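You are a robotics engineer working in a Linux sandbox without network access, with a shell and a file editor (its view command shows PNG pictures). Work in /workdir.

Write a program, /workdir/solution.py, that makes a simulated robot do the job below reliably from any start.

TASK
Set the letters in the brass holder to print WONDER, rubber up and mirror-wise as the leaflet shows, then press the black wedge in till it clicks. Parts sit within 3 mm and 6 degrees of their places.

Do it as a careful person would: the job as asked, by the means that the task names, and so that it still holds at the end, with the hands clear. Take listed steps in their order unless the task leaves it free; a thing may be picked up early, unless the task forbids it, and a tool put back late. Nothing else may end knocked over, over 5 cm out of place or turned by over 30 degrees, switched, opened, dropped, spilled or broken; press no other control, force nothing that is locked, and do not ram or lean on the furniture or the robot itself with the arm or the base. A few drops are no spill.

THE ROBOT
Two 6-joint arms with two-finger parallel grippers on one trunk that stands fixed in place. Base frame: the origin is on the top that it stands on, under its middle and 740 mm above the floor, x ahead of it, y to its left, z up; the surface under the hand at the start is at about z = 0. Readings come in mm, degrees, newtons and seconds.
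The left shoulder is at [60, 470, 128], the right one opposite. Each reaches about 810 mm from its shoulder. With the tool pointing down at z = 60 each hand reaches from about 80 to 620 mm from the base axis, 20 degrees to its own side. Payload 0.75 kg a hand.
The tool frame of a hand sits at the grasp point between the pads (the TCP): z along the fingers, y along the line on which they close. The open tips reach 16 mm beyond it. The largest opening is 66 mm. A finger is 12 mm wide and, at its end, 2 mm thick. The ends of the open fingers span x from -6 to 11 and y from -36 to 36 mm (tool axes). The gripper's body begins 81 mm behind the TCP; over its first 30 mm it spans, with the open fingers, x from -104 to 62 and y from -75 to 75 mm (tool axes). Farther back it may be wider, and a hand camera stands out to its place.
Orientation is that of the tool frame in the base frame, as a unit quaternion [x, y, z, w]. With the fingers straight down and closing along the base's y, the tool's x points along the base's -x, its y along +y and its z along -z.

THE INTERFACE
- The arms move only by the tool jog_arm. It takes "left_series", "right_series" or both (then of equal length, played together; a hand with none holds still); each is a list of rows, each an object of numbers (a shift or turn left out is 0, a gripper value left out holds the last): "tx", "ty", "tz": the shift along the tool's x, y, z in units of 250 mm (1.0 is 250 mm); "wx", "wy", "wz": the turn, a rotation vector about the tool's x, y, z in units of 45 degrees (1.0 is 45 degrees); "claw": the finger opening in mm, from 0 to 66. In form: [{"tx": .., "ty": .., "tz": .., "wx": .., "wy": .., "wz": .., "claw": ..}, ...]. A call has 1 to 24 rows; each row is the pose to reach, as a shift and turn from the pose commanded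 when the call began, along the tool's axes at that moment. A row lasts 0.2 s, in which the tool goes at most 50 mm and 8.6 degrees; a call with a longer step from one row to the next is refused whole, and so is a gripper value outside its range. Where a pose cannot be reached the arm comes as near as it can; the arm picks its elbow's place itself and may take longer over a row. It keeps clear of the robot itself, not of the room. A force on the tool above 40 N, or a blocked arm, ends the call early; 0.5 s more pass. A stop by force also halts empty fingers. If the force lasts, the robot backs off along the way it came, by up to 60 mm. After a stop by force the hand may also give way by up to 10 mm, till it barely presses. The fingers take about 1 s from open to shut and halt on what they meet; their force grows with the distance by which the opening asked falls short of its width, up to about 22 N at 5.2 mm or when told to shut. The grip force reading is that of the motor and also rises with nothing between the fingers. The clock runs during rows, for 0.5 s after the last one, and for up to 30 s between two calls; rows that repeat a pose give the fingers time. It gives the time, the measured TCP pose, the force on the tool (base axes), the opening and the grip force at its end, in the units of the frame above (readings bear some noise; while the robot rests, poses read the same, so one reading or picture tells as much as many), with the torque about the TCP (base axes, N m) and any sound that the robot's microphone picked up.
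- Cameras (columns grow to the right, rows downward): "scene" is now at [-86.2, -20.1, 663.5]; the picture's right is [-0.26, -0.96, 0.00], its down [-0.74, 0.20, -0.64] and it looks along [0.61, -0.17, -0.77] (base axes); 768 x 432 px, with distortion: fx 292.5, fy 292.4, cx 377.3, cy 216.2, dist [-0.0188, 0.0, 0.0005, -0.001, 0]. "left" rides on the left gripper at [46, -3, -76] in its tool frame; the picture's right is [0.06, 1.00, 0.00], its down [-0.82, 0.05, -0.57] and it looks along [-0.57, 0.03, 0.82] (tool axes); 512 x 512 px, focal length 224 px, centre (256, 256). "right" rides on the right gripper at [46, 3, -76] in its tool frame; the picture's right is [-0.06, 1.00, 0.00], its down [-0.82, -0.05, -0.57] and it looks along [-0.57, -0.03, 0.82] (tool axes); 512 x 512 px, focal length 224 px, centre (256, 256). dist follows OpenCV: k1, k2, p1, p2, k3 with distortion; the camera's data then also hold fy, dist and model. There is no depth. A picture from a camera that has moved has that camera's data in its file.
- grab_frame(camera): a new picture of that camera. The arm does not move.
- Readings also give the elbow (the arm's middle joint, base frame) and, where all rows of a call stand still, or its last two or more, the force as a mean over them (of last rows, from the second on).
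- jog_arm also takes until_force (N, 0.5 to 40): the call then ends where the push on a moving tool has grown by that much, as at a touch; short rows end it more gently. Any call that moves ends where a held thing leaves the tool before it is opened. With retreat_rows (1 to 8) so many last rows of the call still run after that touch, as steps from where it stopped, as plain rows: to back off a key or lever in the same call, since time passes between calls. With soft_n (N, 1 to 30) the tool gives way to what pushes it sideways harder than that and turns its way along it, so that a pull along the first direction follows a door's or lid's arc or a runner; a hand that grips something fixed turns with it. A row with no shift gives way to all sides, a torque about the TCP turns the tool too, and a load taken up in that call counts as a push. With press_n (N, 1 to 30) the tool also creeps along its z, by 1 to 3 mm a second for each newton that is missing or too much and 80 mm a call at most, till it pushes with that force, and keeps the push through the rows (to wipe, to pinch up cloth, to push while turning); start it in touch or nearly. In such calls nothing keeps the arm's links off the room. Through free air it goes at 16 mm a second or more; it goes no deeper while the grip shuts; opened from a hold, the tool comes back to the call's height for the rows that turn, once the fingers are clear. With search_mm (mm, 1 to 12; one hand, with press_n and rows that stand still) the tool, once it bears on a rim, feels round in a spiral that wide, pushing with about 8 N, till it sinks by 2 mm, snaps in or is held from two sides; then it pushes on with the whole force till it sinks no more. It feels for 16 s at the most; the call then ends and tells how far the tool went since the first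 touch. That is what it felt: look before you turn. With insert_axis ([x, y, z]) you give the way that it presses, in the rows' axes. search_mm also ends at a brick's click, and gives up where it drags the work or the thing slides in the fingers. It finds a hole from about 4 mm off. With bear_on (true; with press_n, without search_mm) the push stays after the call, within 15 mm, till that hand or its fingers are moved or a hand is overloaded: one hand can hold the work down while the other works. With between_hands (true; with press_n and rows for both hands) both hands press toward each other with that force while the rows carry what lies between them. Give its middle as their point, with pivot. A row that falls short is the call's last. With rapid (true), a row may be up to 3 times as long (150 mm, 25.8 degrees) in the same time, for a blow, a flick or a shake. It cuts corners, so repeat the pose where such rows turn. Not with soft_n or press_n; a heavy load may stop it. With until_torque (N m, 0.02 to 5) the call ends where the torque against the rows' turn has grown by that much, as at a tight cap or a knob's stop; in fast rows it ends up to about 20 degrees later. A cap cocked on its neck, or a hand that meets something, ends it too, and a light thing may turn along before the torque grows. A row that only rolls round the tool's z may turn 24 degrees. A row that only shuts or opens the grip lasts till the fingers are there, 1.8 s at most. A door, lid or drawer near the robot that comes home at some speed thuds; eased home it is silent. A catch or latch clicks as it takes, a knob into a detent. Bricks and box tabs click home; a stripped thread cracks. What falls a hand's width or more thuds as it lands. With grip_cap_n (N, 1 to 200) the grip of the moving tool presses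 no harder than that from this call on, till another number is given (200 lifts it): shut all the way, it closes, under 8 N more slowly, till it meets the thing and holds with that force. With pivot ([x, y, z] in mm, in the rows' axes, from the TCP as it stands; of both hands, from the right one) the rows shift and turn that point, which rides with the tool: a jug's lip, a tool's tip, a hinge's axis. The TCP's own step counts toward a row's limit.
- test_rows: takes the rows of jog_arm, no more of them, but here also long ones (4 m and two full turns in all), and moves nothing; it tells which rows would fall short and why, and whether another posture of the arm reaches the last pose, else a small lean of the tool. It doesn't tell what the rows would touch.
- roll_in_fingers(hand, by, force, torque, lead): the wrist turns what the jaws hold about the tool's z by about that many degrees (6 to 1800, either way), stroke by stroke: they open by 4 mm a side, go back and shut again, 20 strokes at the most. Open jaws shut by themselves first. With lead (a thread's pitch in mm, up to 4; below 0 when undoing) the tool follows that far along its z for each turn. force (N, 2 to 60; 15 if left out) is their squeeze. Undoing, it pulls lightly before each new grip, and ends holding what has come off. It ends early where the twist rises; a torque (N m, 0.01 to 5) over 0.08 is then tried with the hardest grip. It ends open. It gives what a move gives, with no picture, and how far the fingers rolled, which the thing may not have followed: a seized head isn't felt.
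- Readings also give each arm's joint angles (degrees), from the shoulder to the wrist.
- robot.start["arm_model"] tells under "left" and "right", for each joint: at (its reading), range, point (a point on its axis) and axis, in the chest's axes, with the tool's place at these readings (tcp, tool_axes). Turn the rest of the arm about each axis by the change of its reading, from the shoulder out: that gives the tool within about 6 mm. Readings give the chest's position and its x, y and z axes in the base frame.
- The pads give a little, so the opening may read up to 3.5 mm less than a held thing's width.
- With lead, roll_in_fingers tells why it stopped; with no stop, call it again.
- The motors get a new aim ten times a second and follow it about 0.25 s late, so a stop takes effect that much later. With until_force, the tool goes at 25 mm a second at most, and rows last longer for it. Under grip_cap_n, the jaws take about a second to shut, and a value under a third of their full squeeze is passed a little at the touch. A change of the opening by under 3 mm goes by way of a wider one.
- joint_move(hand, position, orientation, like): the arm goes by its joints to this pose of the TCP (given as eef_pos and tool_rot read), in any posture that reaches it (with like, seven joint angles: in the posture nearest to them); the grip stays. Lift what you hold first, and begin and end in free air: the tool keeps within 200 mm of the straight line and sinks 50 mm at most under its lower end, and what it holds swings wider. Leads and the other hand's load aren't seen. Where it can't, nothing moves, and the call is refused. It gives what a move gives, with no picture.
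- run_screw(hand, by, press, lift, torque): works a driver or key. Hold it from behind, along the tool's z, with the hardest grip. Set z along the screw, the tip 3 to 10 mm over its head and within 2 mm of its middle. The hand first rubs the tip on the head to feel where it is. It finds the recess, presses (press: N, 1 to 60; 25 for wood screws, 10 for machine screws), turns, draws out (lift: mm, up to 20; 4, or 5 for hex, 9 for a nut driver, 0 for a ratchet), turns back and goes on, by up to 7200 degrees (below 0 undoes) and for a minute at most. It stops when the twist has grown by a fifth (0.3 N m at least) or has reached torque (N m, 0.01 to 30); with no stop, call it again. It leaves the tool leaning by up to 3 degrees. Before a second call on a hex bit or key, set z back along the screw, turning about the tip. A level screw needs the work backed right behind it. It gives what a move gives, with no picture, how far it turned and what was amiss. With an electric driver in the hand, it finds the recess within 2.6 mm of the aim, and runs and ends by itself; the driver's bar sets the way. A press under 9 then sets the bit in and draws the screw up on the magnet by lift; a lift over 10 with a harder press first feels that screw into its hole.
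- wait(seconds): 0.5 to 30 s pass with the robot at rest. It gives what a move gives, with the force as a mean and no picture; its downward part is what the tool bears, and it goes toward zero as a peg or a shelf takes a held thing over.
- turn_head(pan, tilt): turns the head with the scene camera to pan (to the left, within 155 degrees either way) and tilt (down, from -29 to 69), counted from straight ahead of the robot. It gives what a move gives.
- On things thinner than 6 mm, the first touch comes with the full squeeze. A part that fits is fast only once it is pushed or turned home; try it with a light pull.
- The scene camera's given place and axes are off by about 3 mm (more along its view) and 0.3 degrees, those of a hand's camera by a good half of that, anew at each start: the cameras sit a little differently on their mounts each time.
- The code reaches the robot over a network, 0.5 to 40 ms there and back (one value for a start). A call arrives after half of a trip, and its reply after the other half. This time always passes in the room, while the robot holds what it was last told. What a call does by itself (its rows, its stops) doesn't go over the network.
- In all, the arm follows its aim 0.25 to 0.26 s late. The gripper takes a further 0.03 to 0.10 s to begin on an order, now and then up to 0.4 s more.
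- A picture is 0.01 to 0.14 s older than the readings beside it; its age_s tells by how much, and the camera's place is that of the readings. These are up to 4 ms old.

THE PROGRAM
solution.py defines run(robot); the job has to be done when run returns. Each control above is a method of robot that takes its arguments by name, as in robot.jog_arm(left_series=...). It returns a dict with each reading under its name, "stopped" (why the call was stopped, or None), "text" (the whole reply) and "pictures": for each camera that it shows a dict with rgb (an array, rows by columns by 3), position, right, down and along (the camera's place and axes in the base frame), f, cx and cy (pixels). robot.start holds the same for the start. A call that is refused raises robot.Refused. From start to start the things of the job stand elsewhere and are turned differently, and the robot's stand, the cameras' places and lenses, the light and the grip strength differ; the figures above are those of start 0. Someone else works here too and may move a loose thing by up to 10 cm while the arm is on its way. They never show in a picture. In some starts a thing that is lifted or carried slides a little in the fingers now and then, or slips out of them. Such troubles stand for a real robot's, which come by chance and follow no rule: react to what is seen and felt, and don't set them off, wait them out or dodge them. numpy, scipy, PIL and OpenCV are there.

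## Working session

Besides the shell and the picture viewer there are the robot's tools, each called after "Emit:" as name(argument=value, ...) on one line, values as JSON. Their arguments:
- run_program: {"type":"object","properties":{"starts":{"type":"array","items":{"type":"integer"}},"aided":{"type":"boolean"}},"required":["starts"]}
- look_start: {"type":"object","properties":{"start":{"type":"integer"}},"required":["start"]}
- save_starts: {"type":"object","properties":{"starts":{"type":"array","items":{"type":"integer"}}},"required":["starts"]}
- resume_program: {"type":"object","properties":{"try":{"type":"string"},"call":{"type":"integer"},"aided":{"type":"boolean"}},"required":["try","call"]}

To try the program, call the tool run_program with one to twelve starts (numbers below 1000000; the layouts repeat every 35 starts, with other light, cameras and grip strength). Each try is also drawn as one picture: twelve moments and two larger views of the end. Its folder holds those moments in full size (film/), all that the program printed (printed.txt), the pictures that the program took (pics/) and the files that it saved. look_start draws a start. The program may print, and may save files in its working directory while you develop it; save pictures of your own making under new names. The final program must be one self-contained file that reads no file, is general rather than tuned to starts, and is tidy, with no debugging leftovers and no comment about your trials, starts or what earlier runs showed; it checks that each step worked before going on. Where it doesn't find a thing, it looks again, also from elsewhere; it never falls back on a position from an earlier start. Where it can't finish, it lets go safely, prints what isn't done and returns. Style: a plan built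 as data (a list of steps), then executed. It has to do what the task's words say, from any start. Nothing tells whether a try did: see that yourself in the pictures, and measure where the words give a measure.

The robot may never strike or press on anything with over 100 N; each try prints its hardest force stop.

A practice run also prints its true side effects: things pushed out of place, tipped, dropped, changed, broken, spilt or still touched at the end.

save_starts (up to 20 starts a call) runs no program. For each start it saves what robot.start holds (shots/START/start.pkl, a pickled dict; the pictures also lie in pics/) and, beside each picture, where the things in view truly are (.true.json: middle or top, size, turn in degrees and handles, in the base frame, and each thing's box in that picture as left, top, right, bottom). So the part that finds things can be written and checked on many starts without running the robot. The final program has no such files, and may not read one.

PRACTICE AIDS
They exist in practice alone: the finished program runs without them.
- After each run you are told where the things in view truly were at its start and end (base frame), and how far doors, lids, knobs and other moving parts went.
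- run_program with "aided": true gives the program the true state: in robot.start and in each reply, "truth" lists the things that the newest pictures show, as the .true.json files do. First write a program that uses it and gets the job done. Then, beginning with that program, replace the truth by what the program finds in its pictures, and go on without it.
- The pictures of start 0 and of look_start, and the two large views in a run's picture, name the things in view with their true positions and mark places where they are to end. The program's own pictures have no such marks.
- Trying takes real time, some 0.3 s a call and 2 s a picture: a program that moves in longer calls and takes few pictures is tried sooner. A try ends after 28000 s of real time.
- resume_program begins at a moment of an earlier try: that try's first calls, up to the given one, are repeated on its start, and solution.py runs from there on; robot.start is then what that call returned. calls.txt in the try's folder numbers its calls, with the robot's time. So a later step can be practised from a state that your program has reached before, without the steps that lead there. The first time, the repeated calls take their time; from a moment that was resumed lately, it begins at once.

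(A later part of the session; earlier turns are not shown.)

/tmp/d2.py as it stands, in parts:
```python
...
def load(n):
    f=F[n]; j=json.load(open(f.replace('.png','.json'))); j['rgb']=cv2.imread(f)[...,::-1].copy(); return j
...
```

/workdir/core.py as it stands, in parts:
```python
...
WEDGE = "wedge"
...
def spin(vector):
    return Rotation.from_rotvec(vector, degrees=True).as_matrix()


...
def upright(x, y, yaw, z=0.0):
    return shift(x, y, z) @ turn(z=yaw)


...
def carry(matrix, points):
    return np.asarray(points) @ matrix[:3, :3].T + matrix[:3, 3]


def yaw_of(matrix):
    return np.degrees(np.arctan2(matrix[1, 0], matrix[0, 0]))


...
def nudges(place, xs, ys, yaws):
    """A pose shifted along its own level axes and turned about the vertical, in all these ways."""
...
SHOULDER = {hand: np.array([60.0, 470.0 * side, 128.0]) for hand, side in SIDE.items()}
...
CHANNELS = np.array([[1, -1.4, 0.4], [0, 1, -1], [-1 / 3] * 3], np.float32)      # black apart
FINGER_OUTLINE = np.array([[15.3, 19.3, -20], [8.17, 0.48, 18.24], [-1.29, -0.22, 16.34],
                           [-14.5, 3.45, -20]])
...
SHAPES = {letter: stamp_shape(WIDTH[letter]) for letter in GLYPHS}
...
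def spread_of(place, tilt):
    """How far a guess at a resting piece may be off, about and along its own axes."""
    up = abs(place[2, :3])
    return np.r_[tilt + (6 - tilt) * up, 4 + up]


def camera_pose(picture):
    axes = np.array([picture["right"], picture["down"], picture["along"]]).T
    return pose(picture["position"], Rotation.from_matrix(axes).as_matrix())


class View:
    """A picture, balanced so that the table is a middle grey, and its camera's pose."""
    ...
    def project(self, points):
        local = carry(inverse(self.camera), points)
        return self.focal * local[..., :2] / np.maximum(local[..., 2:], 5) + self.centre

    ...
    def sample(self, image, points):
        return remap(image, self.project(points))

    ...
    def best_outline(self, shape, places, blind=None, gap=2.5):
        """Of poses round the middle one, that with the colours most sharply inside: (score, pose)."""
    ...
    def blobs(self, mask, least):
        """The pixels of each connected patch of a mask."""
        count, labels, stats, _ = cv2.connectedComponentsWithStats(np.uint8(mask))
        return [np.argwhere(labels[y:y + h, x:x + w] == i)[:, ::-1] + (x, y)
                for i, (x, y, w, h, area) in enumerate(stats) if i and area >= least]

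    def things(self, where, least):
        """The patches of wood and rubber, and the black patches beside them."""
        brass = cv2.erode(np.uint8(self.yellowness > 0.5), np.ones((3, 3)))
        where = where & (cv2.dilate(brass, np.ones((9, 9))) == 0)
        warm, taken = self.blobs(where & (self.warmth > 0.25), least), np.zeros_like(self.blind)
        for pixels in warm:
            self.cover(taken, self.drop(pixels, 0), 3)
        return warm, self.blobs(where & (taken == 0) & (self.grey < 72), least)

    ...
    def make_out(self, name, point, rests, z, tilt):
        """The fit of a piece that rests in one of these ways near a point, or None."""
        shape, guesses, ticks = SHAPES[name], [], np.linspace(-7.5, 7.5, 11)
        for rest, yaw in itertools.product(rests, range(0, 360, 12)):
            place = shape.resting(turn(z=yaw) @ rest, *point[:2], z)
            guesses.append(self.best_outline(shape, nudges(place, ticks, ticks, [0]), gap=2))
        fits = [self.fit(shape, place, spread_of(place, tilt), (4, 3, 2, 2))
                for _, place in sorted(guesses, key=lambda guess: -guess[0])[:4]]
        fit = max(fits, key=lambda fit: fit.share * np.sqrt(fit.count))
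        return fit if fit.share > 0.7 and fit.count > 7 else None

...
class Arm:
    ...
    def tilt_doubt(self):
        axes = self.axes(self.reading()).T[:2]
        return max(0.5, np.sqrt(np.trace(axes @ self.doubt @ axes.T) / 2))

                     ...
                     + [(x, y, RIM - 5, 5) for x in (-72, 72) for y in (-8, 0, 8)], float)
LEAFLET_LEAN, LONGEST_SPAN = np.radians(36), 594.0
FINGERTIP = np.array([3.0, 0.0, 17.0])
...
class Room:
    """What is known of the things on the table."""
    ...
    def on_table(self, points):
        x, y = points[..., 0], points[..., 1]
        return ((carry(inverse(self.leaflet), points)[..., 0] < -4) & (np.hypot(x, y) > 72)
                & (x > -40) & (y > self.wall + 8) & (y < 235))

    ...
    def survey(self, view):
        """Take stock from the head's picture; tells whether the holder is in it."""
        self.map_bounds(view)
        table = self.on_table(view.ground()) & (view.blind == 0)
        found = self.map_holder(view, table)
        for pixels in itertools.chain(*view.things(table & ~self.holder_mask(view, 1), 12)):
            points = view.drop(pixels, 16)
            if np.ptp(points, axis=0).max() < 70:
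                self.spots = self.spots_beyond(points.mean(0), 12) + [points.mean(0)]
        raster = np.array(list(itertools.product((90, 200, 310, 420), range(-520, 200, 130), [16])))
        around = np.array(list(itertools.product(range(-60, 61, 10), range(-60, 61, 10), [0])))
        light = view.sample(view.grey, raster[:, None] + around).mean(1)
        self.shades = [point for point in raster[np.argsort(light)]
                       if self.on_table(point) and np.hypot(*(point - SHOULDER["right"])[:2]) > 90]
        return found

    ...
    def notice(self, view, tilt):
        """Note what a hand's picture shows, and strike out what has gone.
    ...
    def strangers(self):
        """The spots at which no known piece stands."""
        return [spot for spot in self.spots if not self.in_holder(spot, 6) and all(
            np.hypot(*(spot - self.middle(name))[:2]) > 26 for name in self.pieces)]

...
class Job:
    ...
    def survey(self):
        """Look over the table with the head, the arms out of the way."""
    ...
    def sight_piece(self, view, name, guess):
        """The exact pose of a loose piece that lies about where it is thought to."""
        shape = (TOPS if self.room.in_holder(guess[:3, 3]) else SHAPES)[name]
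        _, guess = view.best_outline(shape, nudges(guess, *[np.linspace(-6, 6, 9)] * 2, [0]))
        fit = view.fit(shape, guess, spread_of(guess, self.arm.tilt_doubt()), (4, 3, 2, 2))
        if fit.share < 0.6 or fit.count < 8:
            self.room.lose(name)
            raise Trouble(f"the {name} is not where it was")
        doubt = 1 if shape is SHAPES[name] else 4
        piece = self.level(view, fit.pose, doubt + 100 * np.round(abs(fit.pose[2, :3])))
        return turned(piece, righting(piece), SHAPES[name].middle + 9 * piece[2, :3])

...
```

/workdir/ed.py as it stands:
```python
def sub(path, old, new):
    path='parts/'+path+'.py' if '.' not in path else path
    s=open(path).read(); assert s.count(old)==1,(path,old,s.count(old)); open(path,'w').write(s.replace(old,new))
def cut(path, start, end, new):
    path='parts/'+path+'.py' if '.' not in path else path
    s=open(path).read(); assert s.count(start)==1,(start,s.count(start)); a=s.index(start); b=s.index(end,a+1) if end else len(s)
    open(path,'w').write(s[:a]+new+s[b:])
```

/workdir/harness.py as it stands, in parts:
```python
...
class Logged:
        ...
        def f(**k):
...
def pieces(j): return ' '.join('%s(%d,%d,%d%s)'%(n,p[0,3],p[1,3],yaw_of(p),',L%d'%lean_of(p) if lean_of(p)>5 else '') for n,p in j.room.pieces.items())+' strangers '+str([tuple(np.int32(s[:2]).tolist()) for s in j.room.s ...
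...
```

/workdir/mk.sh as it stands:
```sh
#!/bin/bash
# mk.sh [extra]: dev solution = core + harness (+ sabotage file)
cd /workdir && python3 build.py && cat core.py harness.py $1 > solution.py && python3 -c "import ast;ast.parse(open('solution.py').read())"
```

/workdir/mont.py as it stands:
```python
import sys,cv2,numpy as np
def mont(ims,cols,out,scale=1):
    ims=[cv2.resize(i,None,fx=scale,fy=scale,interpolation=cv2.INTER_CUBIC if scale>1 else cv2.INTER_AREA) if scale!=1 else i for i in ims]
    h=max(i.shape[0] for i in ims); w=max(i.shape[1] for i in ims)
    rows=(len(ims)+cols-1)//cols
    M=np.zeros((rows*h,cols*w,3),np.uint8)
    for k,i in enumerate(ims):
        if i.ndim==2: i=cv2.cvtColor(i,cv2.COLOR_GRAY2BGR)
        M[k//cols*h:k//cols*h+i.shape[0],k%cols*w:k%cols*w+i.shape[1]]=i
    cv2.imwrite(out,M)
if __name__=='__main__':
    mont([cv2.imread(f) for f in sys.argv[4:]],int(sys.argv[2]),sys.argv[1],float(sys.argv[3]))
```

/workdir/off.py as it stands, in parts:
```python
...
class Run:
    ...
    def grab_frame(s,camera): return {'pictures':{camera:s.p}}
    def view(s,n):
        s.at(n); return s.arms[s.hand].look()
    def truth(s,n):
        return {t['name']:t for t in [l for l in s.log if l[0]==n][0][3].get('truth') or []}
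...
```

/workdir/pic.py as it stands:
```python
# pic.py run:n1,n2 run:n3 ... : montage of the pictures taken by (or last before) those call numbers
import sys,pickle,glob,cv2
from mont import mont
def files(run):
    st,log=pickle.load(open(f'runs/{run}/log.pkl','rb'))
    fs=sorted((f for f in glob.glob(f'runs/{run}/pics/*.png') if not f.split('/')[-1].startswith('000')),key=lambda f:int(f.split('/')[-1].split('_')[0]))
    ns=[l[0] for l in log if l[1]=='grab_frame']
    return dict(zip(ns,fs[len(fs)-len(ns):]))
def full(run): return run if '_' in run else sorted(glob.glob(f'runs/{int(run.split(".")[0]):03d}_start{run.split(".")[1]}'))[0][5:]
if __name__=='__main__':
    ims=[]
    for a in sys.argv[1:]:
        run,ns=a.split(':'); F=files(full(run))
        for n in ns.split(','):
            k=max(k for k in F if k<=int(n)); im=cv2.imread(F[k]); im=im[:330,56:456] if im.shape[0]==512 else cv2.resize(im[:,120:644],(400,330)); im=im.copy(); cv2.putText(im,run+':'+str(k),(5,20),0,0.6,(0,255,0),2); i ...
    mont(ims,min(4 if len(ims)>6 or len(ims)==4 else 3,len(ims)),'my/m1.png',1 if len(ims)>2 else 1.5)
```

View /workdir/my/m1.png

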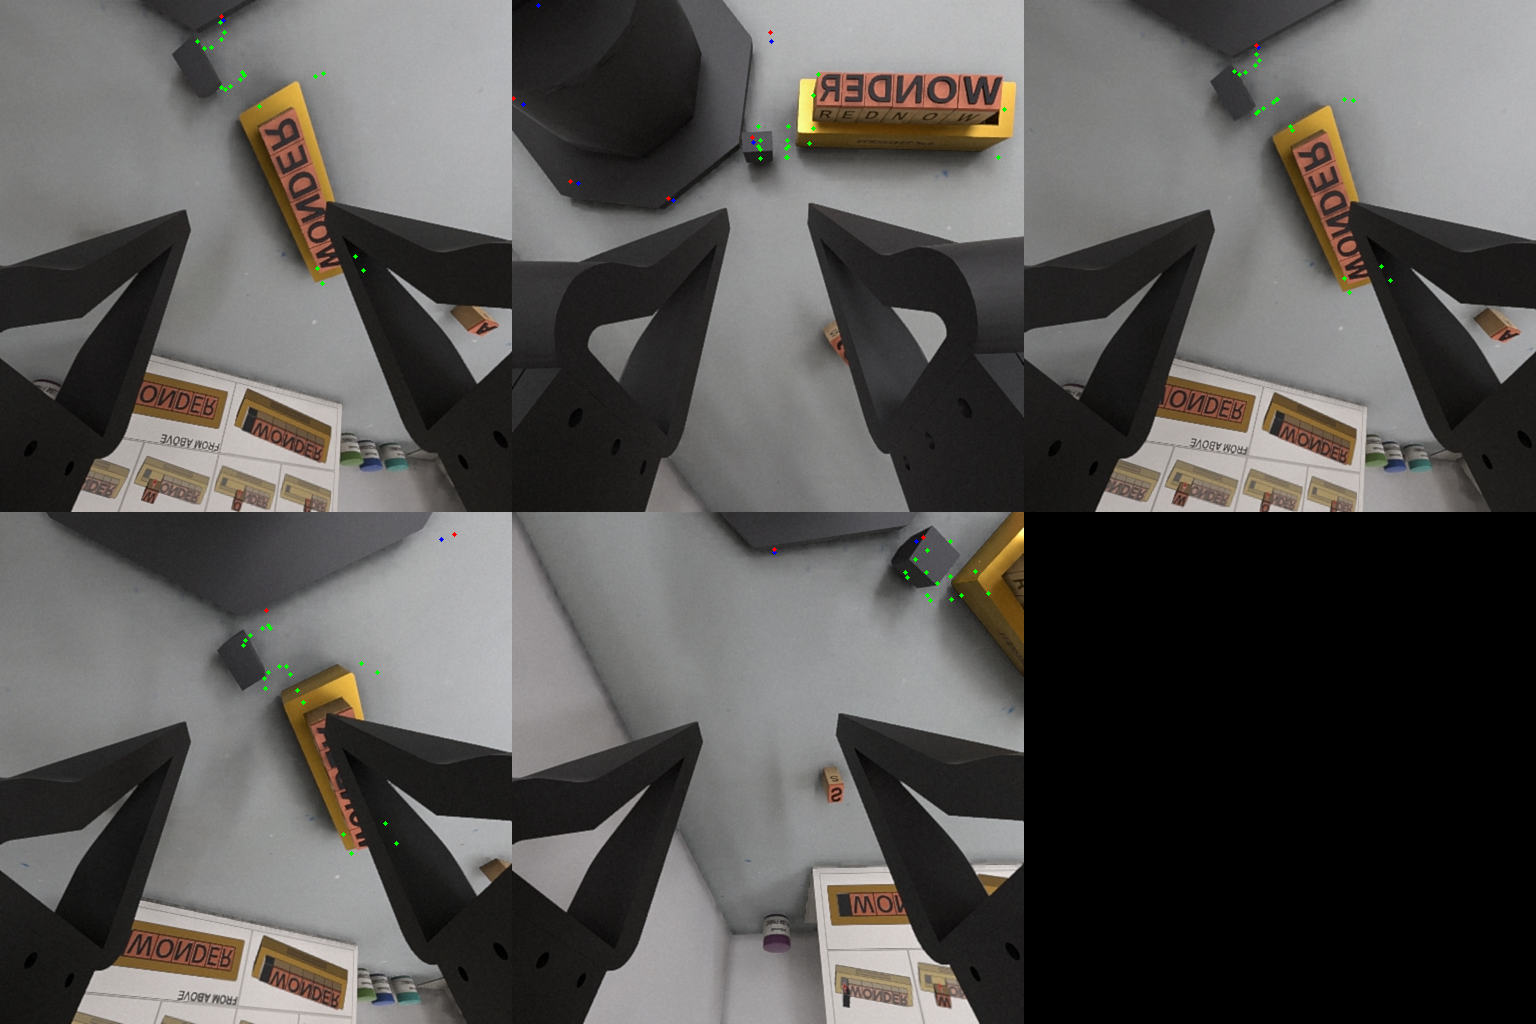

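```bash
cd /workdir && grep "pick -> wedge" runs/022_start*/res.txt | cut -c1-140; for s in 12 20 22 24 26 27 28; do echo $s; sed -n '/insert wedge/,$p' runs/022_start$s/res.txt | grep -E "push|HEARD|SLID|TRUE|!!" | cut -c1-130| tail -12 | grep -B4 -A1 HEARD; done; ls runs/022_start14/film; python3 pic.py 22.14:200,204,207,222
```

```text
runs/022_start12/res.txt:218   326  pick -> wedge right w 21.1 direct 1 hold [-2.6 -0.1 33.7] pitch 0
runs/022_start14/res.txt:202   293  pick -> wedge right w 20.8 direct 1 hold [-4.4 -0.1 32.8] pitch -0
runs/022_start14/res.txt:238   344  pick -> wedge right w 20.8 direct 1 hold [-3.9  0.  33.1] pitch -0
runs/022_start14/res.txt:256   370  pick -> wedge right w 20.8 direct 1 hold [-2.6  0.  33. ] pitch 0
runs/022_start20/res.txt:234   324  pick -> wedge right w 20.8 direct 1 hold [-2.6  0.  32.5] pitch -0
runs/022_start22/res.txt:202   277  pick -> wedge right w 21.0 direct 1 hold [ 3.1  0.2 35.2] pitch -0
runs/022_start24/res.txt:209   313  pick -> wedge right w 21.1 direct 1 hold [ 1.9  0.  32.2] pitch 0
runs/022_start26/res.txt:206   313  pick -> wedge right w 20.9 direct 1 hold [-2.6  0.  34. ] pitch 1
runs/022_start26/res.txt:242   362  pick -> wedge right w 20.9 direct 1 hold [-1.5 -0.  33.1] pitch 0
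runs/022_start27/res.txt:233   268  pick -> wedge right w 13.0 direct 0 hold [-0.  -5.7 33.2] pitch 12
runs/022_start27/res.txt:251   294  pick -> wedge right w 20.9 direct 1 hold [-3.5 -0.  32.4] pitch -0
runs/022_start28/res.txt:299   304  pick -> wedge right w 20.8 direct 1 hold [-3.1 -0.  31.7] pitch 2
12
226   338     push piece [ 2.3  3.4 22.9] [ 4.6 -0.6  0.2] F [1.  1.8 6.4] w 21.1
227   340     push piece [ 0.3 -0.6 22. ] [5.  0.  0.3] F [ 2.5  3.8 -0.3] w 21.1
228   342     push piece [ 0.  -2.  17.1] [-0.2 -0.1  0.1] F [-2.  -2.2 -0. ] w 21.1
229   343     push piece [ 0.8 -0.9 15. ] [ 0.3 -0.6  0.1] F [0.1 0.4 9.7] w 21.1
230   344   HEARD snap [-5.2, -5.5, 4.3] [0.1, 0.3, -0.2]
230   344     push piece [ 0.5 -1.2 12.4] [ 0.1 -0.4 -0. ] F [-4.5 -6.1  4.3] w 21.1
20
239   331   sight_holder -> piece [ 0.3  4.2 29.3] [5.2 0.  0.4] TRUE wedge dxyz [-1.   4.1 28. ] yaw 0 tilt 5
241   334     push piece [ 0.2  1.9 22.1] [4.6 0.1 0. ] F [-0.1  0.4  8.6] w 20.8
242   336     push piece [ 0.  -1.8 20.6] [5.4 0.  0. ] F [-1.1  4.1  0.5] w 20.8
243   337     push piece [ 0.9 -1.7 17. ] [ 0.6 -0.  -0.2] F [ 1.6 -1.7 -1.1] w 20.8
244   339   HEARD snap [-1.3, -0.7, 4.0] [0.3, -0.4, 0.1]
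244   339     push piece [ 1.2 -1.  11.7] [-0.4 -0.2 -0.1] F [-0.   1.5  4. ] w 20.8
22
207   284   sight_holder -> piece [ 1.2  3.9 31. ] [  -0.1    7.9 -179.8] TRUE wedge dxyz [ 1.6  0.7 31. ] yaw 0 tilt 5
209   287     push piece [-0.7  3.  20.4] [  0.2  -7.6 179.7] F [ 1.5 -1.1  2.6] w 21.0
210   288     push piece [ 1.1 -0.2 20. ] [ -0.5  -7.4 179.6] F [0.  0.4 0.4] w 21.0
211   289     push piece [-0.2 -0.9 16.4] [  -1.3    0.5 -179.8] F [-1.6 -0.1  0.6] w 21.0
212   291   HEARD snap [-1.5, -1.0, 2.5] [0.2, -0.8, 0.4]
212   291     push piece [ 0.5 -0.  10.3] [  0.7  -0.2 179.8] F [ 1.7 -0.5  2.5] w 21.0
24
215   325   sight_holder -> piece [ 0.1  4.4 29.8] [ 4.7 -0.5 -0.1] TRUE wedge dxyz [ 1.3  3.  28. ] yaw 0 tilt 5
217   328     push piece [-0.6  4.3 22.2] [ 6.1  0.5 -0.3] F [ 0.2 -0.8  8.9] w 21.1
218   329     push piece [-0.1 -0.6 22.1] [5.  0.3 0.2] F [-0.5  0.4  0.1] w 21.1
219   330     push piece [-0.5 -1.1 18. ] [0.3 0.  0.1] F [ 1.4 -0.7 -0.3] w 21.1
220   332   HEARD snap [1.7, 0.2, 2.0] [0.5, 0.8, -0.3]
220   332     push piece [ 0.5 -0.3 11.3] [ 0.1  0.3 -0.3] F [-0.2  1.7  2. ] w 21.1
26
244   365   sight_holder -> piece [-37.3  -2.3  64.6] [ 0.4 -0.4 -0.2] TRUE wedge dxyz [-36.7  -1.8  64. ] yaw 0 tilt 1
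247   368   sight_holder -> piece [ 0.3 -2.4 29.7] [-5.1  0.   0. ] TRUE wedge dxyz [ 0.3 -1.1 28. ] yaw 0 tilt 5
249   371     push piece [-0.9 -2.1 19.1] [-4.7 -0.3 -0.1] F [3.1 2.4 0.4] w 20.9
250   372     push piece [ 0.7 -0.4 17.2] [-4.9 -0.1 -0.3] F [-3.9 -3.8  0.6] w 20.9
251   374   HEARD snap [4.5, 2.7, -4.1] [-0.7, 0.2, 0.6]
251   374     push piece [ 0.1 -0.7 10.8] [-0.2  0.3 -0.3] F [ 4.6  2.5 -4.1] w 20.9
27
257   303   sight_holder -> piece [ 2.3  4.4 30.2] [ 4.7 -0.2 -0.1] TRUE wedge dxyz [ 1.6  3.6 28. ] yaw 0 tilt 5
259   306     push piece [-0.3  4.2 22.3] [5.6 0.1 0.3] F [ 1.2 -2.8 11.6] w 20.9
260   308     push piece [-0.4 -0.2 22.5] [ 4.7 -0.  -0.2] F [ 0.6  1.  -1.4] w 20.9
261   309     push piece [ 0.3 -0.7 18.8] [0.5 0.  0.1] F [ 1.2 -1.5  0.1] w 20.9
262   310   HEARD snap [-1.3, -1.3, 2.5] [0.7, 0.4, 0.5]
262   310     push piece [ 1.3  0.3 12.3] [-0.1 -0.1 -0.1] F [ 1.8 -0.5  2.5] w 20.9
28
304   312   sight_holder -> piece [ 1.8  5.5 31.1] [   0.3    7.6 -179.8] TRUE wedge dxyz [ 3.5  3.8 28. ] yaw 0 tilt 5
307   316     push piece [ 1.1  1.8 20.2] [ -0.5  -7.5 179.6] F [-1.1  1.7 -0.1] w 20.8
308   317     push piece [ 1.3 -0.  20. ] [ -0.9  -7.2 179.7] F [-0.3  3.   0.8] w 20.8
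309   319     push piece [ 1.   0.7 16.4] [ -0.1  -0.1 179.8] F [ 1.5 -0.1 -0.2] w 20.8
310   320   HEARD snap [-2.4, -1.7, 12.8] [0.6, 1.2, 0.1]
310   320     push piece [ 1.2  0.7 13.9] [ -1.5   1.1 179.7] F [-1.7  2.4 12.8] w 20.8
00_0s.png
01_22s.png
02_44s.png
03_71s.png
04_98s.png
05_116s.png
06_138s.png
07_179s.png
08_227s.png
09_288s.png
10_347s.png
11_401s.png
```

View /workdir/my/m1.png

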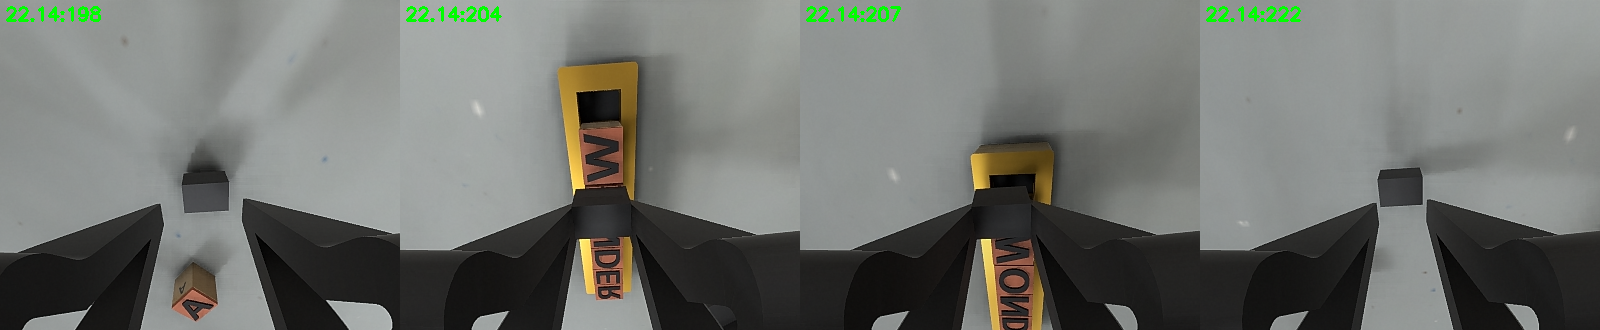

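```bash
cd /workdir && cat core.py > solution.py && cat >> solution.py <<'E'

def run(robot):
    np.set_printoptions(suppress=True,precision=2,linewidth=200)
    def show(tag):
        o=robot.grab_frame(camera='right'); 
        for t in o['truth']:
            if 'wedge' in t['name'] or 'holder' in t['name'] or ' w ' in t['name']: print(tag,{k:v for k,v in t.items() if k in('name','centre','yaw','tilt','foot_top_z')})
    def jog(tag,**row):
        o=robot.jog_arm(right_series=[row]*3); print(tag,o['right_eef_pos'],o['right_force'],o['right_grip_width'],o.get('heard'),o['stopped'])
    show('start')
    jog('x+',tx=2/250); show('x+')
    jog('x+',tx=2/250); show('x+')
    jog('up',tz=-5/250); 
    jog('open',claw=30); show('open')
E
```

```text
(no output)
```

Emit:
resume_program(try="022_start14", call=219, aided=true)

```text
start 14: the program ran to its end; ended at 319 s after 8 calls; force stops 0; side effects: none; picture: runs/023_start14/film.png
truly, at the start (base frame, mm): brass letter holder middle [252.0, -298.0, 12.0], turned 1.0 degrees; letter r stamp middle [138.0, -238.0, 16.0], turned -11.0 degrees; letter e stamp middle [125.0, -97.0, 16.0], turned 147.0 degrees; letter d stamp middle [122.0, -28.0, 16.0], turned 58.0 degrees; letter n stamp middle [398.0, -336.0, 16.0], turned 109.0 degrees; letter o stamp middle [333.0, -230.0, 16.0], turned -38.0 degrees; letter w stamp middle [332.0, -134.0, 16.0], turned -168.0 degrees; locking wedge middle [261.0, -131.0, 14.0], turned -47.0 degrees; shrine column middle [373.0, 345.0, 69.0], turned -90.0 degrees; leaflet middle [577.0, 495.0, 133.0], turned -90.0 degrees; letter s stamp middle [288.0, -460.0, 16.0], turned -90.0 degrees; shrine column middle [373.0, 285.0, 69.0], turned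 -90.0 degrees; shrine plinth middle [268.0, 495.0, 10.0], turned -90.0 degrees; column stand middle [373.0, 315.0, 10.0], turned -90.0 degrees; brass finial middle [363.0, 220.0, 15.0], turned -90.0 degrees; shrine roof middle [248.0, 270.0, 22.0], turned -90.0 degrees
truly, at the end (base frame, mm): brass letter holder middle [251.0, -298.0, 12.0], turned 1.0 degrees; letter r stamp middle [193.0, -300.0, 27.0], turned 1.0 degrees; letter e stamp middle [208.0, -299.0, 27.0], turned 1.0 degrees; letter d stamp middle [225.0, -299.0, 27.0], turned 1.0 degrees; letter n stamp middle [244.0, -298.0, 27.0], turned 1.0 degrees; letter o stamp middle [264.0, -297.0, 27.0], turned -179.0 degrees; letter w stamp middle [289.0, -297.0, 27.0], turned 2.0 degrees; locking wedge middle [310.0, -297.0, 26.0], turned 1.0 degrees; letter s stamp middle [288.0, -460.0, 16.0], turned -90.0 degrees; letter a stamp middle [218.0, -70.0, 16.0], turned -90.0 degrees; shrine column middle [373.0, 345.0, 69.0], turned -90.0 degrees; leaflet middle [573.0, -253.0, 133.0], turned -92.0 degrees; leaflet middle [577.0, 495.0, 133.0], turned -90.0 degrees; shrine column middle [373.0, 285.0, 69.0], turned -90.0 degrees; shrine plinth middle [268.0, 495.0, 10.0], turned -90.0 degrees; column stand middle [373.0, 315.0, 10.0], turned -90.0 degrees
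start {'name': 'brass letter holder', 'centre': [251.0, -298.0, 12.0], 'yaw': 1.0, 'tilt': 0, 'foot_top_z': [0.0, 23.0]}
start {'name': 'letter w stamp', 'centre': [288.0, -298.0, 27.0], 'yaw': 1.0, 'tilt': 3, 'foot_top_z': [10.0, 43.0]}
start {'name': 'locking wedge', 'centre': [311.0, -296.0, 28.0], 'yaw': 1.0, 'tilt': 1, 'foot_top_z': [14.0, 43.0]}
x+ [304.7, -295.5, 47.0] [-5.7, -5.0, 28.0] 20.8 None None
x+ {'name': 'brass letter holder', 'centre': [251.0, -298.0, 12.0], 'yaw': 1.0, 'tilt': 0, 'foot_top_z': [0.0, 23.0]}
x+ {'name': 'letter w stamp', 'centre': [288.0, -298.0, 27.0], 'yaw': 1.0, 'tilt': 3, 'foot_top_z': [10.0, 43.0]}
x+ {'name': 'locking wedge', 'centre': [311.0, -296.0, 28.0], 'yaw': 1.0, 'tilt': 1, 'foot_top_z': [14.0, 42.0]}
x+ [304.8, -295.4, 46.9] [-9.7, -6.3, 28.8] 20.8 None None
x+ {'name': 'brass letter holder', 'centre': [251.0, -298.0, 12.0], 'yaw': 1.0, 'tilt': 0, 'foot_top_z': [0.0, 23.0]}
x+ {'name': 'letter w stamp', 'centre': [288.0, -298.0, 27.0], 'yaw': 1.0, 'tilt': 3, 'foot_top_z': [10.0, 43.0]}
x+ {'name': 'locking wedge', 'centre': [311.0, -296.0, 28.0], 'yaw': 1.0, 'tilt': 1, 'foot_top_z': [14.0, 42.0]}
up [304.9, -295.4, 47.0] [-5.7, -4.2, 18.1] 20.8 None None
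open [305.2, -295.4, 43.2] [-0.1, 0.4, 0.2] 29.8 None None
open {'name': 'brass letter holder', 'centre': [251.0, -298.0, 12.0], 'yaw': 1.0, 'tilt': 0, 'foot_top_z': [0.0, 23.0]}
open {'name': 'letter w stamp', 'centre': [289.0, -297.0, 27.0], 'yaw': 2.0, 'tilt': 0, 'foot_top_z': [11.0, 42.0]}
open {'name': 'locking wedge', 'centre': [310.0, -297.0, 26.0], 'yaw': 1.0, 'tilt': 0, 'foot_top_z': [12.0, 40.0]}
```

```bash
cd /workdir && sed -n '/insert wedge/,/put_down ->/p' runs/022_start26/res.txt | cut -c1-150 | head -16; for s in 12 14 20 22 24 31; do echo == $s; grep -B5 "!! pick the . is not where" runs/022_start$s/res.txt | cut -c1-210; done; head -8 runs/022_start31/res.txt | cut -c1-200;  grep -c "settle left" runs/022_*/res.txt | tr '\n' ' '
```

```text
206   313  insert wedge cost 0.0 slack 0 entry 0
209   322   sight_holder -> piece [-33.9   0.8  66.8] [ 0.6 -0.8 -0.4] TRUE wedge dxyz [-32.6   1.1  67. ] yaw -1 tilt 1
213   326   sight_holder -> piece [ 1.5  2.9 32.5] [ 4.6  0.4 -0.2] TRUE wedge dxyz [ 2.4  1.9 31. ] yaw -1 tilt 5
217   331     settle left 2.3 of 1.0 after 4
218   332     push piece [ 0.8  4.3 22. ] [ 5.2 -0.2  0.2] F [3.  1.4 1.6] w 20.9
219   333     push piece [ 1.3  4.7 22. ] [ 5.3 -0.3  0.2] F [0.7 1.  4.5] w 20.9
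220   334     push piece [ 1.7  5.  21.6] [ 5.7 -0.9 -0. ] F [0.9 1.  7.8] w 20.9
221   336     push piece [-0.2  1.6 21.7] [ 5.3 -0.2  0.3] F [ 0.4  1.2 -1.2] w 20.9
222   336     push piece [ 1.  -2.1 21.6] [ 4.9 -0.2  0.2] F [ 3.3  1.1 -0.4] w 20.9
223   338     push piece [ 3.4 -3.7 23.8] [ 0.6 -0.5  0. ] F [-1.9 -3.   6.3] w 20.9
224   338   !! insert the wedge does not go down into the channel
224   338  recover 
225   340  put_down wedge
229   347     push piece [-212.1   57.6    2.6] [ 0.8 -0.6 -0.3] F [1.4 1.5 0.6] w 20.9
230   348     push piece [-211.5   58.5    1.1] [ 0.2 -0.4  0.3] F [-3.8 -4.4  6.6] w 20.9
231   349     push piece [-211.    59.6    1.3] [ 0.8 -0.7  0.1] F [ 0.2 -0.5  9.6] w 20.9
== 12
 18    25   study -> D(354,-6,8) A(269,-28,-85) W(376,37,-82) O(255,-200,12) E(180,-265,60) strangers [(442, -307), (434, -260), (344, -416), (413, 217), (268, -442)] off [ 0.  -0.5 -0.5  1.  -0.5 -0. ]
 20    28   study -> D(354,-6,8) A(269,-28,-85) W(376,37,-82) O(255,-200,12) E(180,-265,60) R(433,-256,165) N(445,-304,103) strangers [(344, -416), (413, 217), (268, -442)] off [ 0.  -0.5 -0.5  1.  -0.5 -0.1]
 22    31   study -> D(354,-6,8) A(269,-28,-85) W(376,37,-82) O(255,-200,12) E(180,-265,60) R(430,-257,165) N(441,-305,103) strangers [(344, -416), (413, 217), (268, -442), (513, -130)] off [ 0.1 -0.5 -0.5  1.1
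 22    31   sight_piece -> [ 429.9 -257.3   -2.9] [  0.    0.  165.6] true [ 428. -255.    0.] [  0.   0. 160.]
 24    33     fit sight_piece 0.00 n0 a0 [0. 0. 0.] [0. 0. 0.]
 24    33   !! pick the R is not where it was
== 14
 67    92  check_row -> slack 1.5 TRUE E dxyz [ 2.  -0.3 11. ] yaw 1 tilt 0
 67    92  pick D
 69    96   study -> O(331,-224,140) W(330,-129,-169) wedge(256,-134,-49) A(216,-71,-91) D(120,-27,56) strangers [(397, -331), (289, -456)] off [-0.1 -0.1 -0.1 -2.3 -0.1  0.1]
 69    96   sight_piece -> [120.2 -27.3   3. ] [-0.   0.  56.7] true [122. -28.   0.] [ 0.  0. 58.]
 71    98     fit sight_piece 0.00 n0 a0 [0. 0. 0.] [0. 0. 0.]
 71    98   !! pick the D is not where it was
== 20
 18    27   study -> wedge(236,46,6) W(194,89,-73) D(230,132,91) A(216,-17,-86) E(324,-9,-84) N(79,-164,146) O(221,-126,1) strangers [(282, -414), (51, -282)] off [ 0.   0.7  0.7 -2.3  0.6 -0. ]
 21    31   study -> wedge(236,46,6) W(194,89,-73) D(230,132,91) A(216,-17,-86) E(324,-9,-84) O(221,-126,1) R(50,-274,72) N(79,-162,146) strangers [(282, -414)] off [ 0.   0.7  0.7 -2.3  0.6  0. ]
 23    34   study -> wedge(236,46,6) W(194,89,-73) D(230,132,91) A(216,-17,-86) E(324,-9,-84) O(221,-126,1) R(47,-272,71) N(75,-161,147) strangers [(282, -414)] off [ 0.   0.7  0.7 -2.3  0.6 -0. ]
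 23    34   sight_piece -> [  47.5 -272.6   -1.5] [ 0.  -0.  71.8] true [  57. -279.    0.] [ 0.  0. 70.]
 25    36     fit sight_piece 0.00 n0 a0 [0. 0. 0.] [0. 0. 0.]
 25    36   !! pick the R is not where it was
== 22
 11    14  pick R
 13    16   study -> N(423,-250,124) R(391,-378,-68) strangers [(335, -465), (451, -84), (265, -572), (266, -77), (266, 14), (177, -145), (446, -323)] off [ 0.1 -0.9 -0.9 -0.8 -0.9 -0. ]
 16    22   study -> N(423,-250,124) R(383,-372,-68) S(339,-465,92) strangers [(451, -84), (265, -572), (266, -77), (266, 14), (177, -145), (446, -323)] off [ 0.1 -0.9 -0.9 -0.9 -0.9 -0. ]
 16    22   sight_piece -> [ 384.  -372.    -1.8] [ -0.    0.  -68.6] true [ 385. -371.    0.] [  0.   0. -71.]
 18    24     fit sight_piece 0.00 n0 a0 [0. 0. 0.] [0. 0. 0.]
 18    24   !! pick the R is not where it was
== 24
136   206  pick O
138   209   study -> W(238,-182,109) wedge(307,-168,149) A(216,-68,-88) S(292,-462,91) O(348,-296,150) strangers [] off [0.4 0.5 0.5 4.2 0.3 0. ]
140   212   study -> W(238,-182,109) wedge(307,-168,149) A(216,-68,-88) S(292,-462,91) O(347,-296,149) strangers [] off [0.4 0.5 0.5 4.1 0.3 0. ]
140   212   sight_piece -> [ 348.  -296.2   -3.2] [ -0.    0.  149.9] true [ 345. -297.    0.] [  0.   0. -31.]
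142   214     fit sight_piece 0.00 n0 a0 [0. 0. 0.] [0. 0. 0.]
142   214   !! pick the O is not where it was
== 31
101   139  pick N
103   142   study -> A(167,-16,-94) W(372,-57,64) N(278,-342,62) O(363,-286,3) strangers [(230, -410)] off [-0.2  0.5  0.5 -3.2  0.3 -0.5]
106   148   study -> A(167,-16,-94) W(372,-57,64) O(363,-286,3) N(277,-341,61) S(232,-405,88) strangers [] off [-0.2  0.5  0.5 -3.3  0.3 -0.5]
106   148   sight_piece -> [ 277.2 -341.4   -2.2] [ 0.  -0.  61.7] true [ 280. -346.    0.] [ 0.  0. 64.]
108   151     fit sight_piece 0.00 n0 a0 [0. 0. 0.] [0. 0. 0.]
108   151   !! pick the N is not where it was
  4     2  survey ->  strangers [(353, -289), (271, -346), (363, -62), (231, -410), (335, -114), (197, -239), (131, -121), (162, -23)] H [  81.4 -233.6    0. ] [ 0.   0.  52.4]
  8     8    fit sight_holder 0.79 n70 a1 [ -0.9  -3.8 -14.7] [-1.4  0.8  0.1]
  8     8    fit sight_holder 0.79 n70 a1 [ -5.8  -3.8 -14.5] [-1.5  0.8  0.1]
  8     8    fit sight_holder 0.79 n71 a1 [ -0.7  -3.8 -14.4] [-1.3  0.9  0. ]
  8     8    fit sight_holder 0.73 n65 a0 [ -0.3  -3.8 -15. ] [-1.4  0.7  0.2]
  8     8    fit sight_holder 0.79 n71 a1 [  4.2  -3.8 -14.2] [-1.5  0.9  0. ]
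  8     8    fit sight_holder 0.78 n69 a6 [ -0.5  -3.8 -15.3] [-1.2  0.5  0.2]
  8     8    fit sight_holder 0.73 n66 a0 [ -0.4  -3.8 -14.3] [-1.3  0.9  0. ]
runs/022_start12/res.txt:1 runs/022_start14/res.txt:1 runs/022_start18/res.txt:0 runs/022_start20/res.txt:3 runs/022_start22/res.txt:2 runs/022_start24/res.txt:0 runs/022_start26/res.txt:1 runs/022_start27/res.txt:0 runs/022_start28/res.txt:0 runs/022_start31/res.txt:0 
```

```bash
cd /workdir && python3 - <<'E'
from ed import *
sub('p2','''    def things(self, where, least):
        """The patches of wood and rubber, and the black patches beside them."""
''','''    def cluttered(self):
        """The blind pixels, and those of dark things much larger than the wedge."""
        radius = self.focal[0] * 32 / self.camera[2, 3]
        core = cv2.distanceTransform(np.uint8(self.grey < BLACK), cv2.DIST_L2, 5) > radius
        return self.blind | (cv2.distanceTransform(np.uint8(~core), cv2.DIST_L2, 5) < radius + 3)

    def things(self, where, least):
        """The patches of wood and rubber, and the small black patches beside them."""
''')
sub('p2','''        warm, taken = self.blobs(where & (self.warmth > 0.25), least), np.zeros_like(self.blind)
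''','''        warm, taken = self.blobs(where & (self.warmth > 0.25), least), self.cluttered()
''')
sub('p2','(self.grey < 72), least)','(self.grey < BLACK), least)')
sub('p2','''FINGER_OUTLINE =''','''BLACK = 72                                       # darker than any shadow
FINGER_OUTLINE =''')
sub('p2','''        shape, guesses, ticks = SHAPES[name], [], np.linspace(-7.5, 7.5, 11)
''','''        shape, blind, guesses, ticks = SHAPES[name], self.cluttered(), [], np.linspace(-7.5, 7.5, 11)
''')
sub('p2','nudges(place, ticks, ticks, [0]), gap=2))','nudges(place, ticks, ticks, [0]), blind, 2))')
sub('p2','''        fits = [self.fit(shape, place, spread_of(place, tilt), (4, 3, 2, 2))
''','''        fits = [self.fit(shape, place, spread_of(place, tilt), (4, 3, 2, 2), blind)
''')
sub('p5','''        _, guess = view.best_outline(shape, nudges(guess, *[np.linspace(-6, 6, 9)] * 2, [0]))
        fit = view.fit(shape, guess, spread_of(guess, self.arm.tilt_doubt()), (4, 3, 2, 2))
''','''        blind, ticks = view.cluttered() if name == WEDGE else None, np.linspace(-6, 6, 9)
        _, guess = view.best_outline(shape, nudges(guess, ticks, ticks, [0]), blind)
        fit = view.fit(shape, guess, spread_of(guess, self.arm.tilt_doubt()), (4, 3, 2, 2), blind)
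''')
sub('p4','''        raster = np.array(list(itertools.product((90, 200, 310, 420), range(-520, 200, 130), [16])))
        around = np.array(list(itertools.product(range(-60, 61, 10), range(-60, 61, 10), [0])))
        light = view.sample(view.grey, raster[:, None] + around).mean(1)
        self.shades = [point for point in raster[np.argsort(light)]
                       if self.on_table(point) and np.hypot(*(point - SHOULDER["right"])[:2]) > 90]
''','''        around = np.array(list(itertools.product(range(-60, 61, 10), range(-60, 61, 10), [0])))
        light = view.sample(view.grey, RASTER[:, None] + around).mean(1)
        self.shades = list(filter(self.on_table, RASTER[np.argsort(light)]))
''')
sub('p4','''LEAFLET_LEAN, LONGEST''','''RASTER = np.array([(x, y, 16) for x in (90, 200, 310, 420) for y in range(-520, 200, 130)
                   if x > 200 or y > -300]       # places to search: a grid, and round the arm's foot
                  + [SHOULDER["right"] + spin((0, 0, angle)) @ (145, 0, -112)
                     for angle in (-35, 5, 45, 85)])
LEAFLET_LEAN, LONGEST''')
E
./mk.sh; cat > q9.py <<'E'
from off import *
ims=[]
def show(r,n):
    v=r.view(n); room=Room(r.arms); T=r.truth(n)
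    room.leaflet=upright(500,-200,0); room.wall=-640
    h=T.get('brass letter holder')
    if h: room.holder=upright(*h['centre'][:2],h['yaw'])
    t=time.time(); room.notice(v,0.7); w=room.pieces.get(WEDGE)
    print(r.run,n,None if w is None else (w[:3,3],yaw_of(w)),T.get('locking wedge',{}).get('centre'),T.get('locking wedge',{}).get('yaw'),'%.2f'%(time.time()-t))
    im=np.uint8(np.clip(v.rgb[...,::-1],0,255)).copy(); c=v.cluttered()>0; im[c]=im[c]*0.6+(60,0,0)
    if w is not None:
        for p in v.project(carry(w,SHAPES[WEDGE].corners)): cv2.circle(im,tuple(np.int32(p)),2,(0,255,0),-1)
    ims.append(im[:300])
r=Run('22.18'); r.arms['right'].offsets=np.array([0.2,-0.4,-0.4,5.4,-0.5,-0.7])
for n in (283,342,349,492,436): show(r,n)
r=Run('22.14'); r.arms['right'].offsets=np.array([-.1,-0.1,-0.1,-2.8,0,-0.2])
for n in (196,198,232,234): show(r,n)
mont(ims,3,'my/m1.png',1)
for run,n in (('22.31',212),('22.31',214),('22.18',279),('22.18',281),('22.14',4)):
    r=Run(run); f=r.F[n]; j=json.load(open(f.replace('.png','.json'))); j['rgb']=cv2.imread(f)[...,::-1].copy()
    room=Room({}); room.survey(View(j,camera_pose(j))); print(run,n,np.array(room.strangers())[:,:2].tolist().__repr__()[:0],np.int32(room.strangers())[:,:2].tolist(),np.int32(room.shades[:5])[:,:2].tolist())
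E
python3 q9.py
```

```text
022_start18 283 (array([ 189.4, -430.4,    0. ]), np.float64(147.69714618715213)) [179.0, -419.0, 14.0] -35.0 0.17
022_start18 342 None [179.0, -419.0, 14.0] -35.0 0.15
022_start18 349 (array([ 188.8, -430.3,    0. ]), np.float64(147.6388762627656)) [179.0, -419.0, 14.0] -35.0 0.14
022_start18 492 (array([ 185.9, -429.7,    0. ]), np.float64(147.53200591014286)) [179.0, -419.0, 14.0] -35.0 0.23
022_start18 436 (array([ 172.1, -429.3,    0. ]), np.float64(147.48760406372065)) [179.0, -419.0, 14.0] -35.0 0.21
022_start14 196 (array([ 259.3, -128. ,    0. ]), np.float64(132.13373592026645)) [261.0, -131.0, 14.0] -47.0 0.11
022_start14 198 (array([ 259.2, -128.3,    0. ]), np.float64(-47.483427836369344)) [261.0, -131.0, 14.0] -47.0 0.09
022_start14 232 (array([ 291.7, -116.1,    0. ]), np.float64(0.06993777978022117)) [294.0, -119.0, 14.0] 2.0 0.08
022_start14 234 (array([ 291.3, -116.2,    0. ]), np.float64(0.7550001491172836)) [294.0, -119.0, 14.0] 2.0 0.09
22.31 212  [[230, -410], [162, -23], [63, -344]] [[72, -325], [178, -553], [90, -260], [204, -457], [420, -520]]
22.31 214  [[230, -410], [162, -23], [63, -344]] [[72, -325], [178, -553], [90, -260], [204, -457], [420, -520]]
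22.18 279  [[340, -454], [269, -64], [113, -601], [178, -412], [81, -600]] [[162, -367], [178, -553], [204, -457], [310, -520], [200, -260]]
22.18 281  [[339, -453], [269, -64], [113, -601], [179, -412], [81, -600]] [[162, -367], [178, -553], [204, -457], [200, -260], [310, -520]]
22.14 4  [[315, -266], [330, -285], [296, -451], [301, -309], [328, -299], [347, -226]] [[310, -520], [204, -457], [310, -260], [310, -390], [178, -553]]
```

View /workdir/my/m1.png

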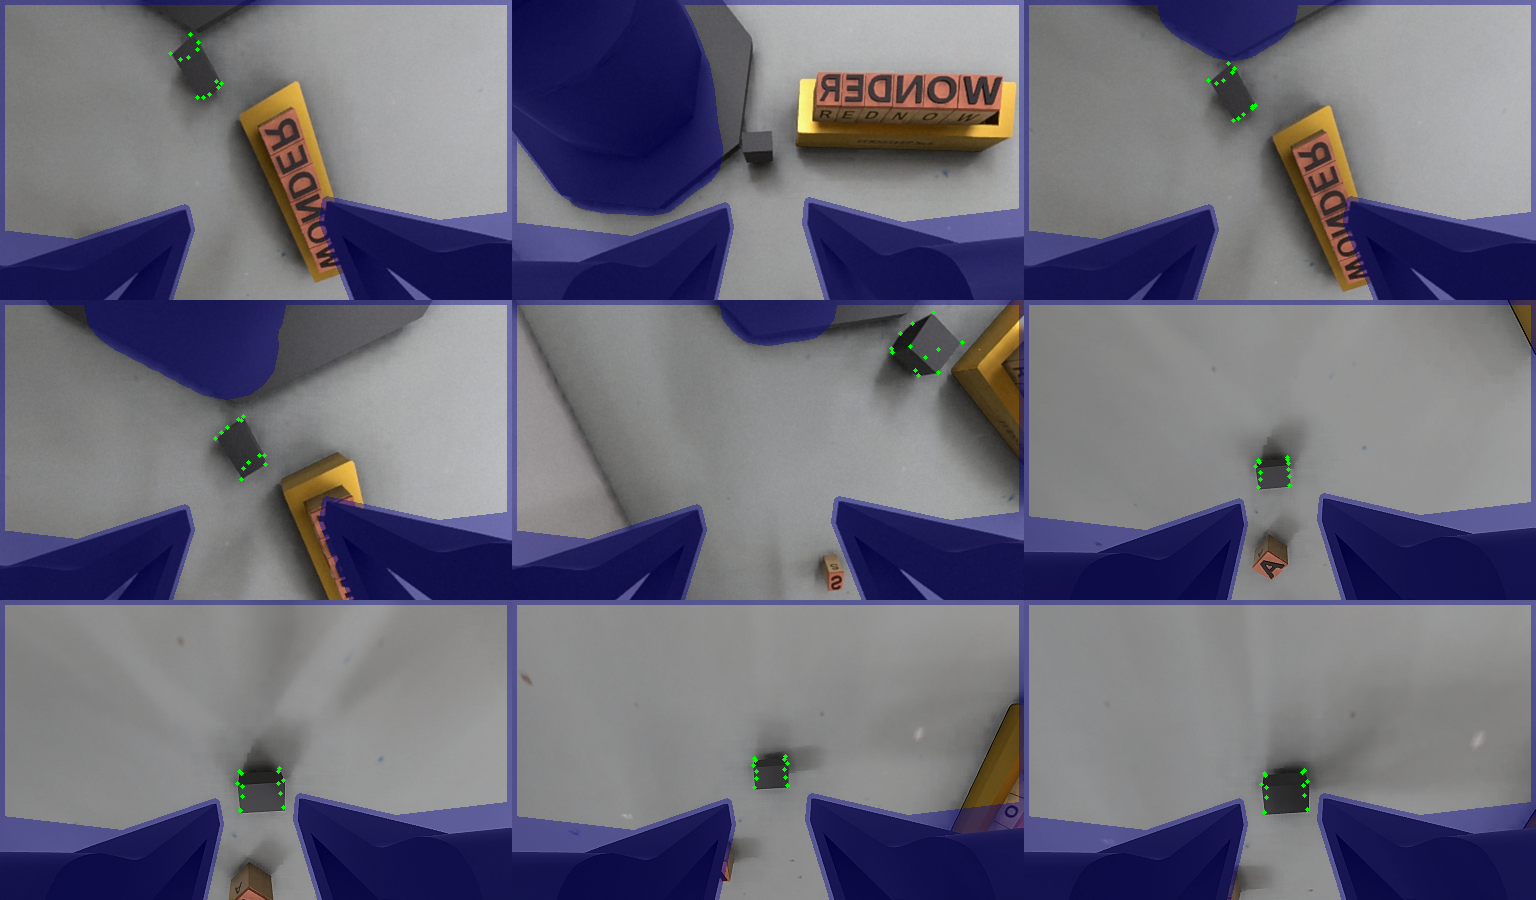

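```bash
cd /workdir && python3 - <<'E'
from ed import *
sub('p2','''np.uint8(self.grey < BLACK), cv2.DIST_L2, 5) > radius''','''np.uint8(self.grey < BLACK + 9), cv2.DIST_L2, 5) > radius''')
sub('p2','''        return warm, self.blobs(where & (taken == 0) & (self.grey < BLACK), least)
''','''        thin = np.ones((1 + 2 * int(self.focal[0] * 3 / self.camera[2, 3]),) * 2)
        black = np.uint8(where & (taken == 0) & (self.grey < BLACK))
        return warm, self.blobs(cv2.morphologyEx(black, cv2.MORPH_OPEN, thin), least)
''')
E
./mk.sh; sed -i "s/('22.14',4))/('22.14',6))/" q9.py; ls runs/022_start14/pics | head -12 | tr '\n' ' '; python3 -c "
from off import *
r=Run('22.14'); print([(n,f[-14:]) for n,f in r.F.items()][:5])"; python3 q9.py 2>&1 | cut -c1-200; ls t*.py w*.py v*.py; head -30 w1.py
```

```text
000_left.json 000_left.png 000_right.json 000_right.png 000_scene.json 000_scene.png 001_left.json 001_left.png 004_right.json 004_right.png 006_scene.json 006_scene.png [(1, 's/001_left.png'), (4, '/004_right.png'), (6, '/006_scene.png'), (8, '/008_right.png'), (10, '/010_right.png')]
022_start18 283 None [179.0, -419.0, 14.0] -35.0 0.24
022_start18 342 None [179.0, -419.0, 14.0] -35.0 0.21
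022_start18 349 (array([ 188.8, -430.3,    0. ]), np.float64(147.64351447506337)) [179.0, -419.0, 14.0] -35.0 0.15
022_start18 492 (array([ 185.9, -429.7,    0. ]), np.float64(147.53329788324672)) [179.0, -419.0, 14.0] -35.0 0.22
022_start18 436 (array([ 172.1, -429.3,    0. ]), np.float64(147.49130632543807)) [179.0, -419.0, 14.0] -35.0 0.21
022_start14 196 (array([ 259.3, -128. ,    0. ]), np.float64(132.1357514879975)) [261.0, -131.0, 14.0] -47.0 0.11
022_start14 198 (array([ 259.2, -128.3,    0. ]), np.float64(-47.47834185303636)) [261.0, -131.0, 14.0] -47.0 0.09
022_start14 232 (array([ 291.7, -116.1,    0. ]), np.float64(0.06993777978022117)) [294.0, -119.0, 14.0] 2.0 0.08
022_start14 234 (array([ 291.3, -116.2,    0. ]), np.float64(0.7583971238053309)) [294.0, -119.0, 14.0] 2.0 0.09
22.31 212  [[230, -410], [162, -23]] [[72, -325], [178, -553], [90, -260], [204, -457], [420, -520]]
22.31 214  [[230, -410], [162, -23]] [[72, -325], [178, -553], [90, -260], [204, -457], [420, -520]]
22.18 279  [[340, -454], [269, -64], [128, -605], [178, -412]] [[162, -367], [178, -553], [204, -457], [310, -520], [200, -260]]
22.18 281  [[339, -453], [269, -64], [128, -605], [179, -412]] [[162, -367], [178, -553], [204, -457], [200, -260], [310, -520]]
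22.14 6  [[397, -331], [289, -456], [332, -226], [331, -132], [218, -69], [139, -236], [127, -95], [123, -28], [259, -129]] [[178, -553], [310, -260], [200, -260], [162, -367], [204, -457]]
t1.py
t2.py
t3.py
tab.py
topview.py
v1.py
v2.py
v3.py
v4.py
w1.py
w2.py
from off import *
# wedge detection over all logged hand pictures
tot=[];ims=[]
for run in sys.argv[1:]:
    r=Run(run); room=Room({}); room.leaflet=upright(520,-200,0)
    T0=None
    for n in r.F:
        if 'scene' in r.F[n]: continue
        T=r.truth(n); v=r.view(n); t=T.get('locking wedge')
        if 'brass letter holder' in T: h=T['brass letter holder']; room.holder=upright(*h['centre'][:2],h['yaw'])
        if r.arms[r.hand].value('grip_width')<22: continue
        room.pieces={}; room.notice(v,3.0); p=room.pieces.get(WEDGE)
        vis=t and t['centre'][2]<15 and v.shows(np.array(t['centre']),26)
        if p is not None:
            d=np.hypot(*(p[:2,3]-t['centre'][:2])) if t else 999; a=wrap(yaw_of(p)-t['yaw'],180) if t else 0
            bad=d>30 or abs(a)>9
            tot.append('F' if bad else '.')
            if bad: print(run,n,'false',p[:2,3],d,a)
        elif vis: tot.append('m'); print(run,n,'missed',np.linalg.norm(v.camera[:3,3]-t['centre']).round())
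print(''.join(tot))
```

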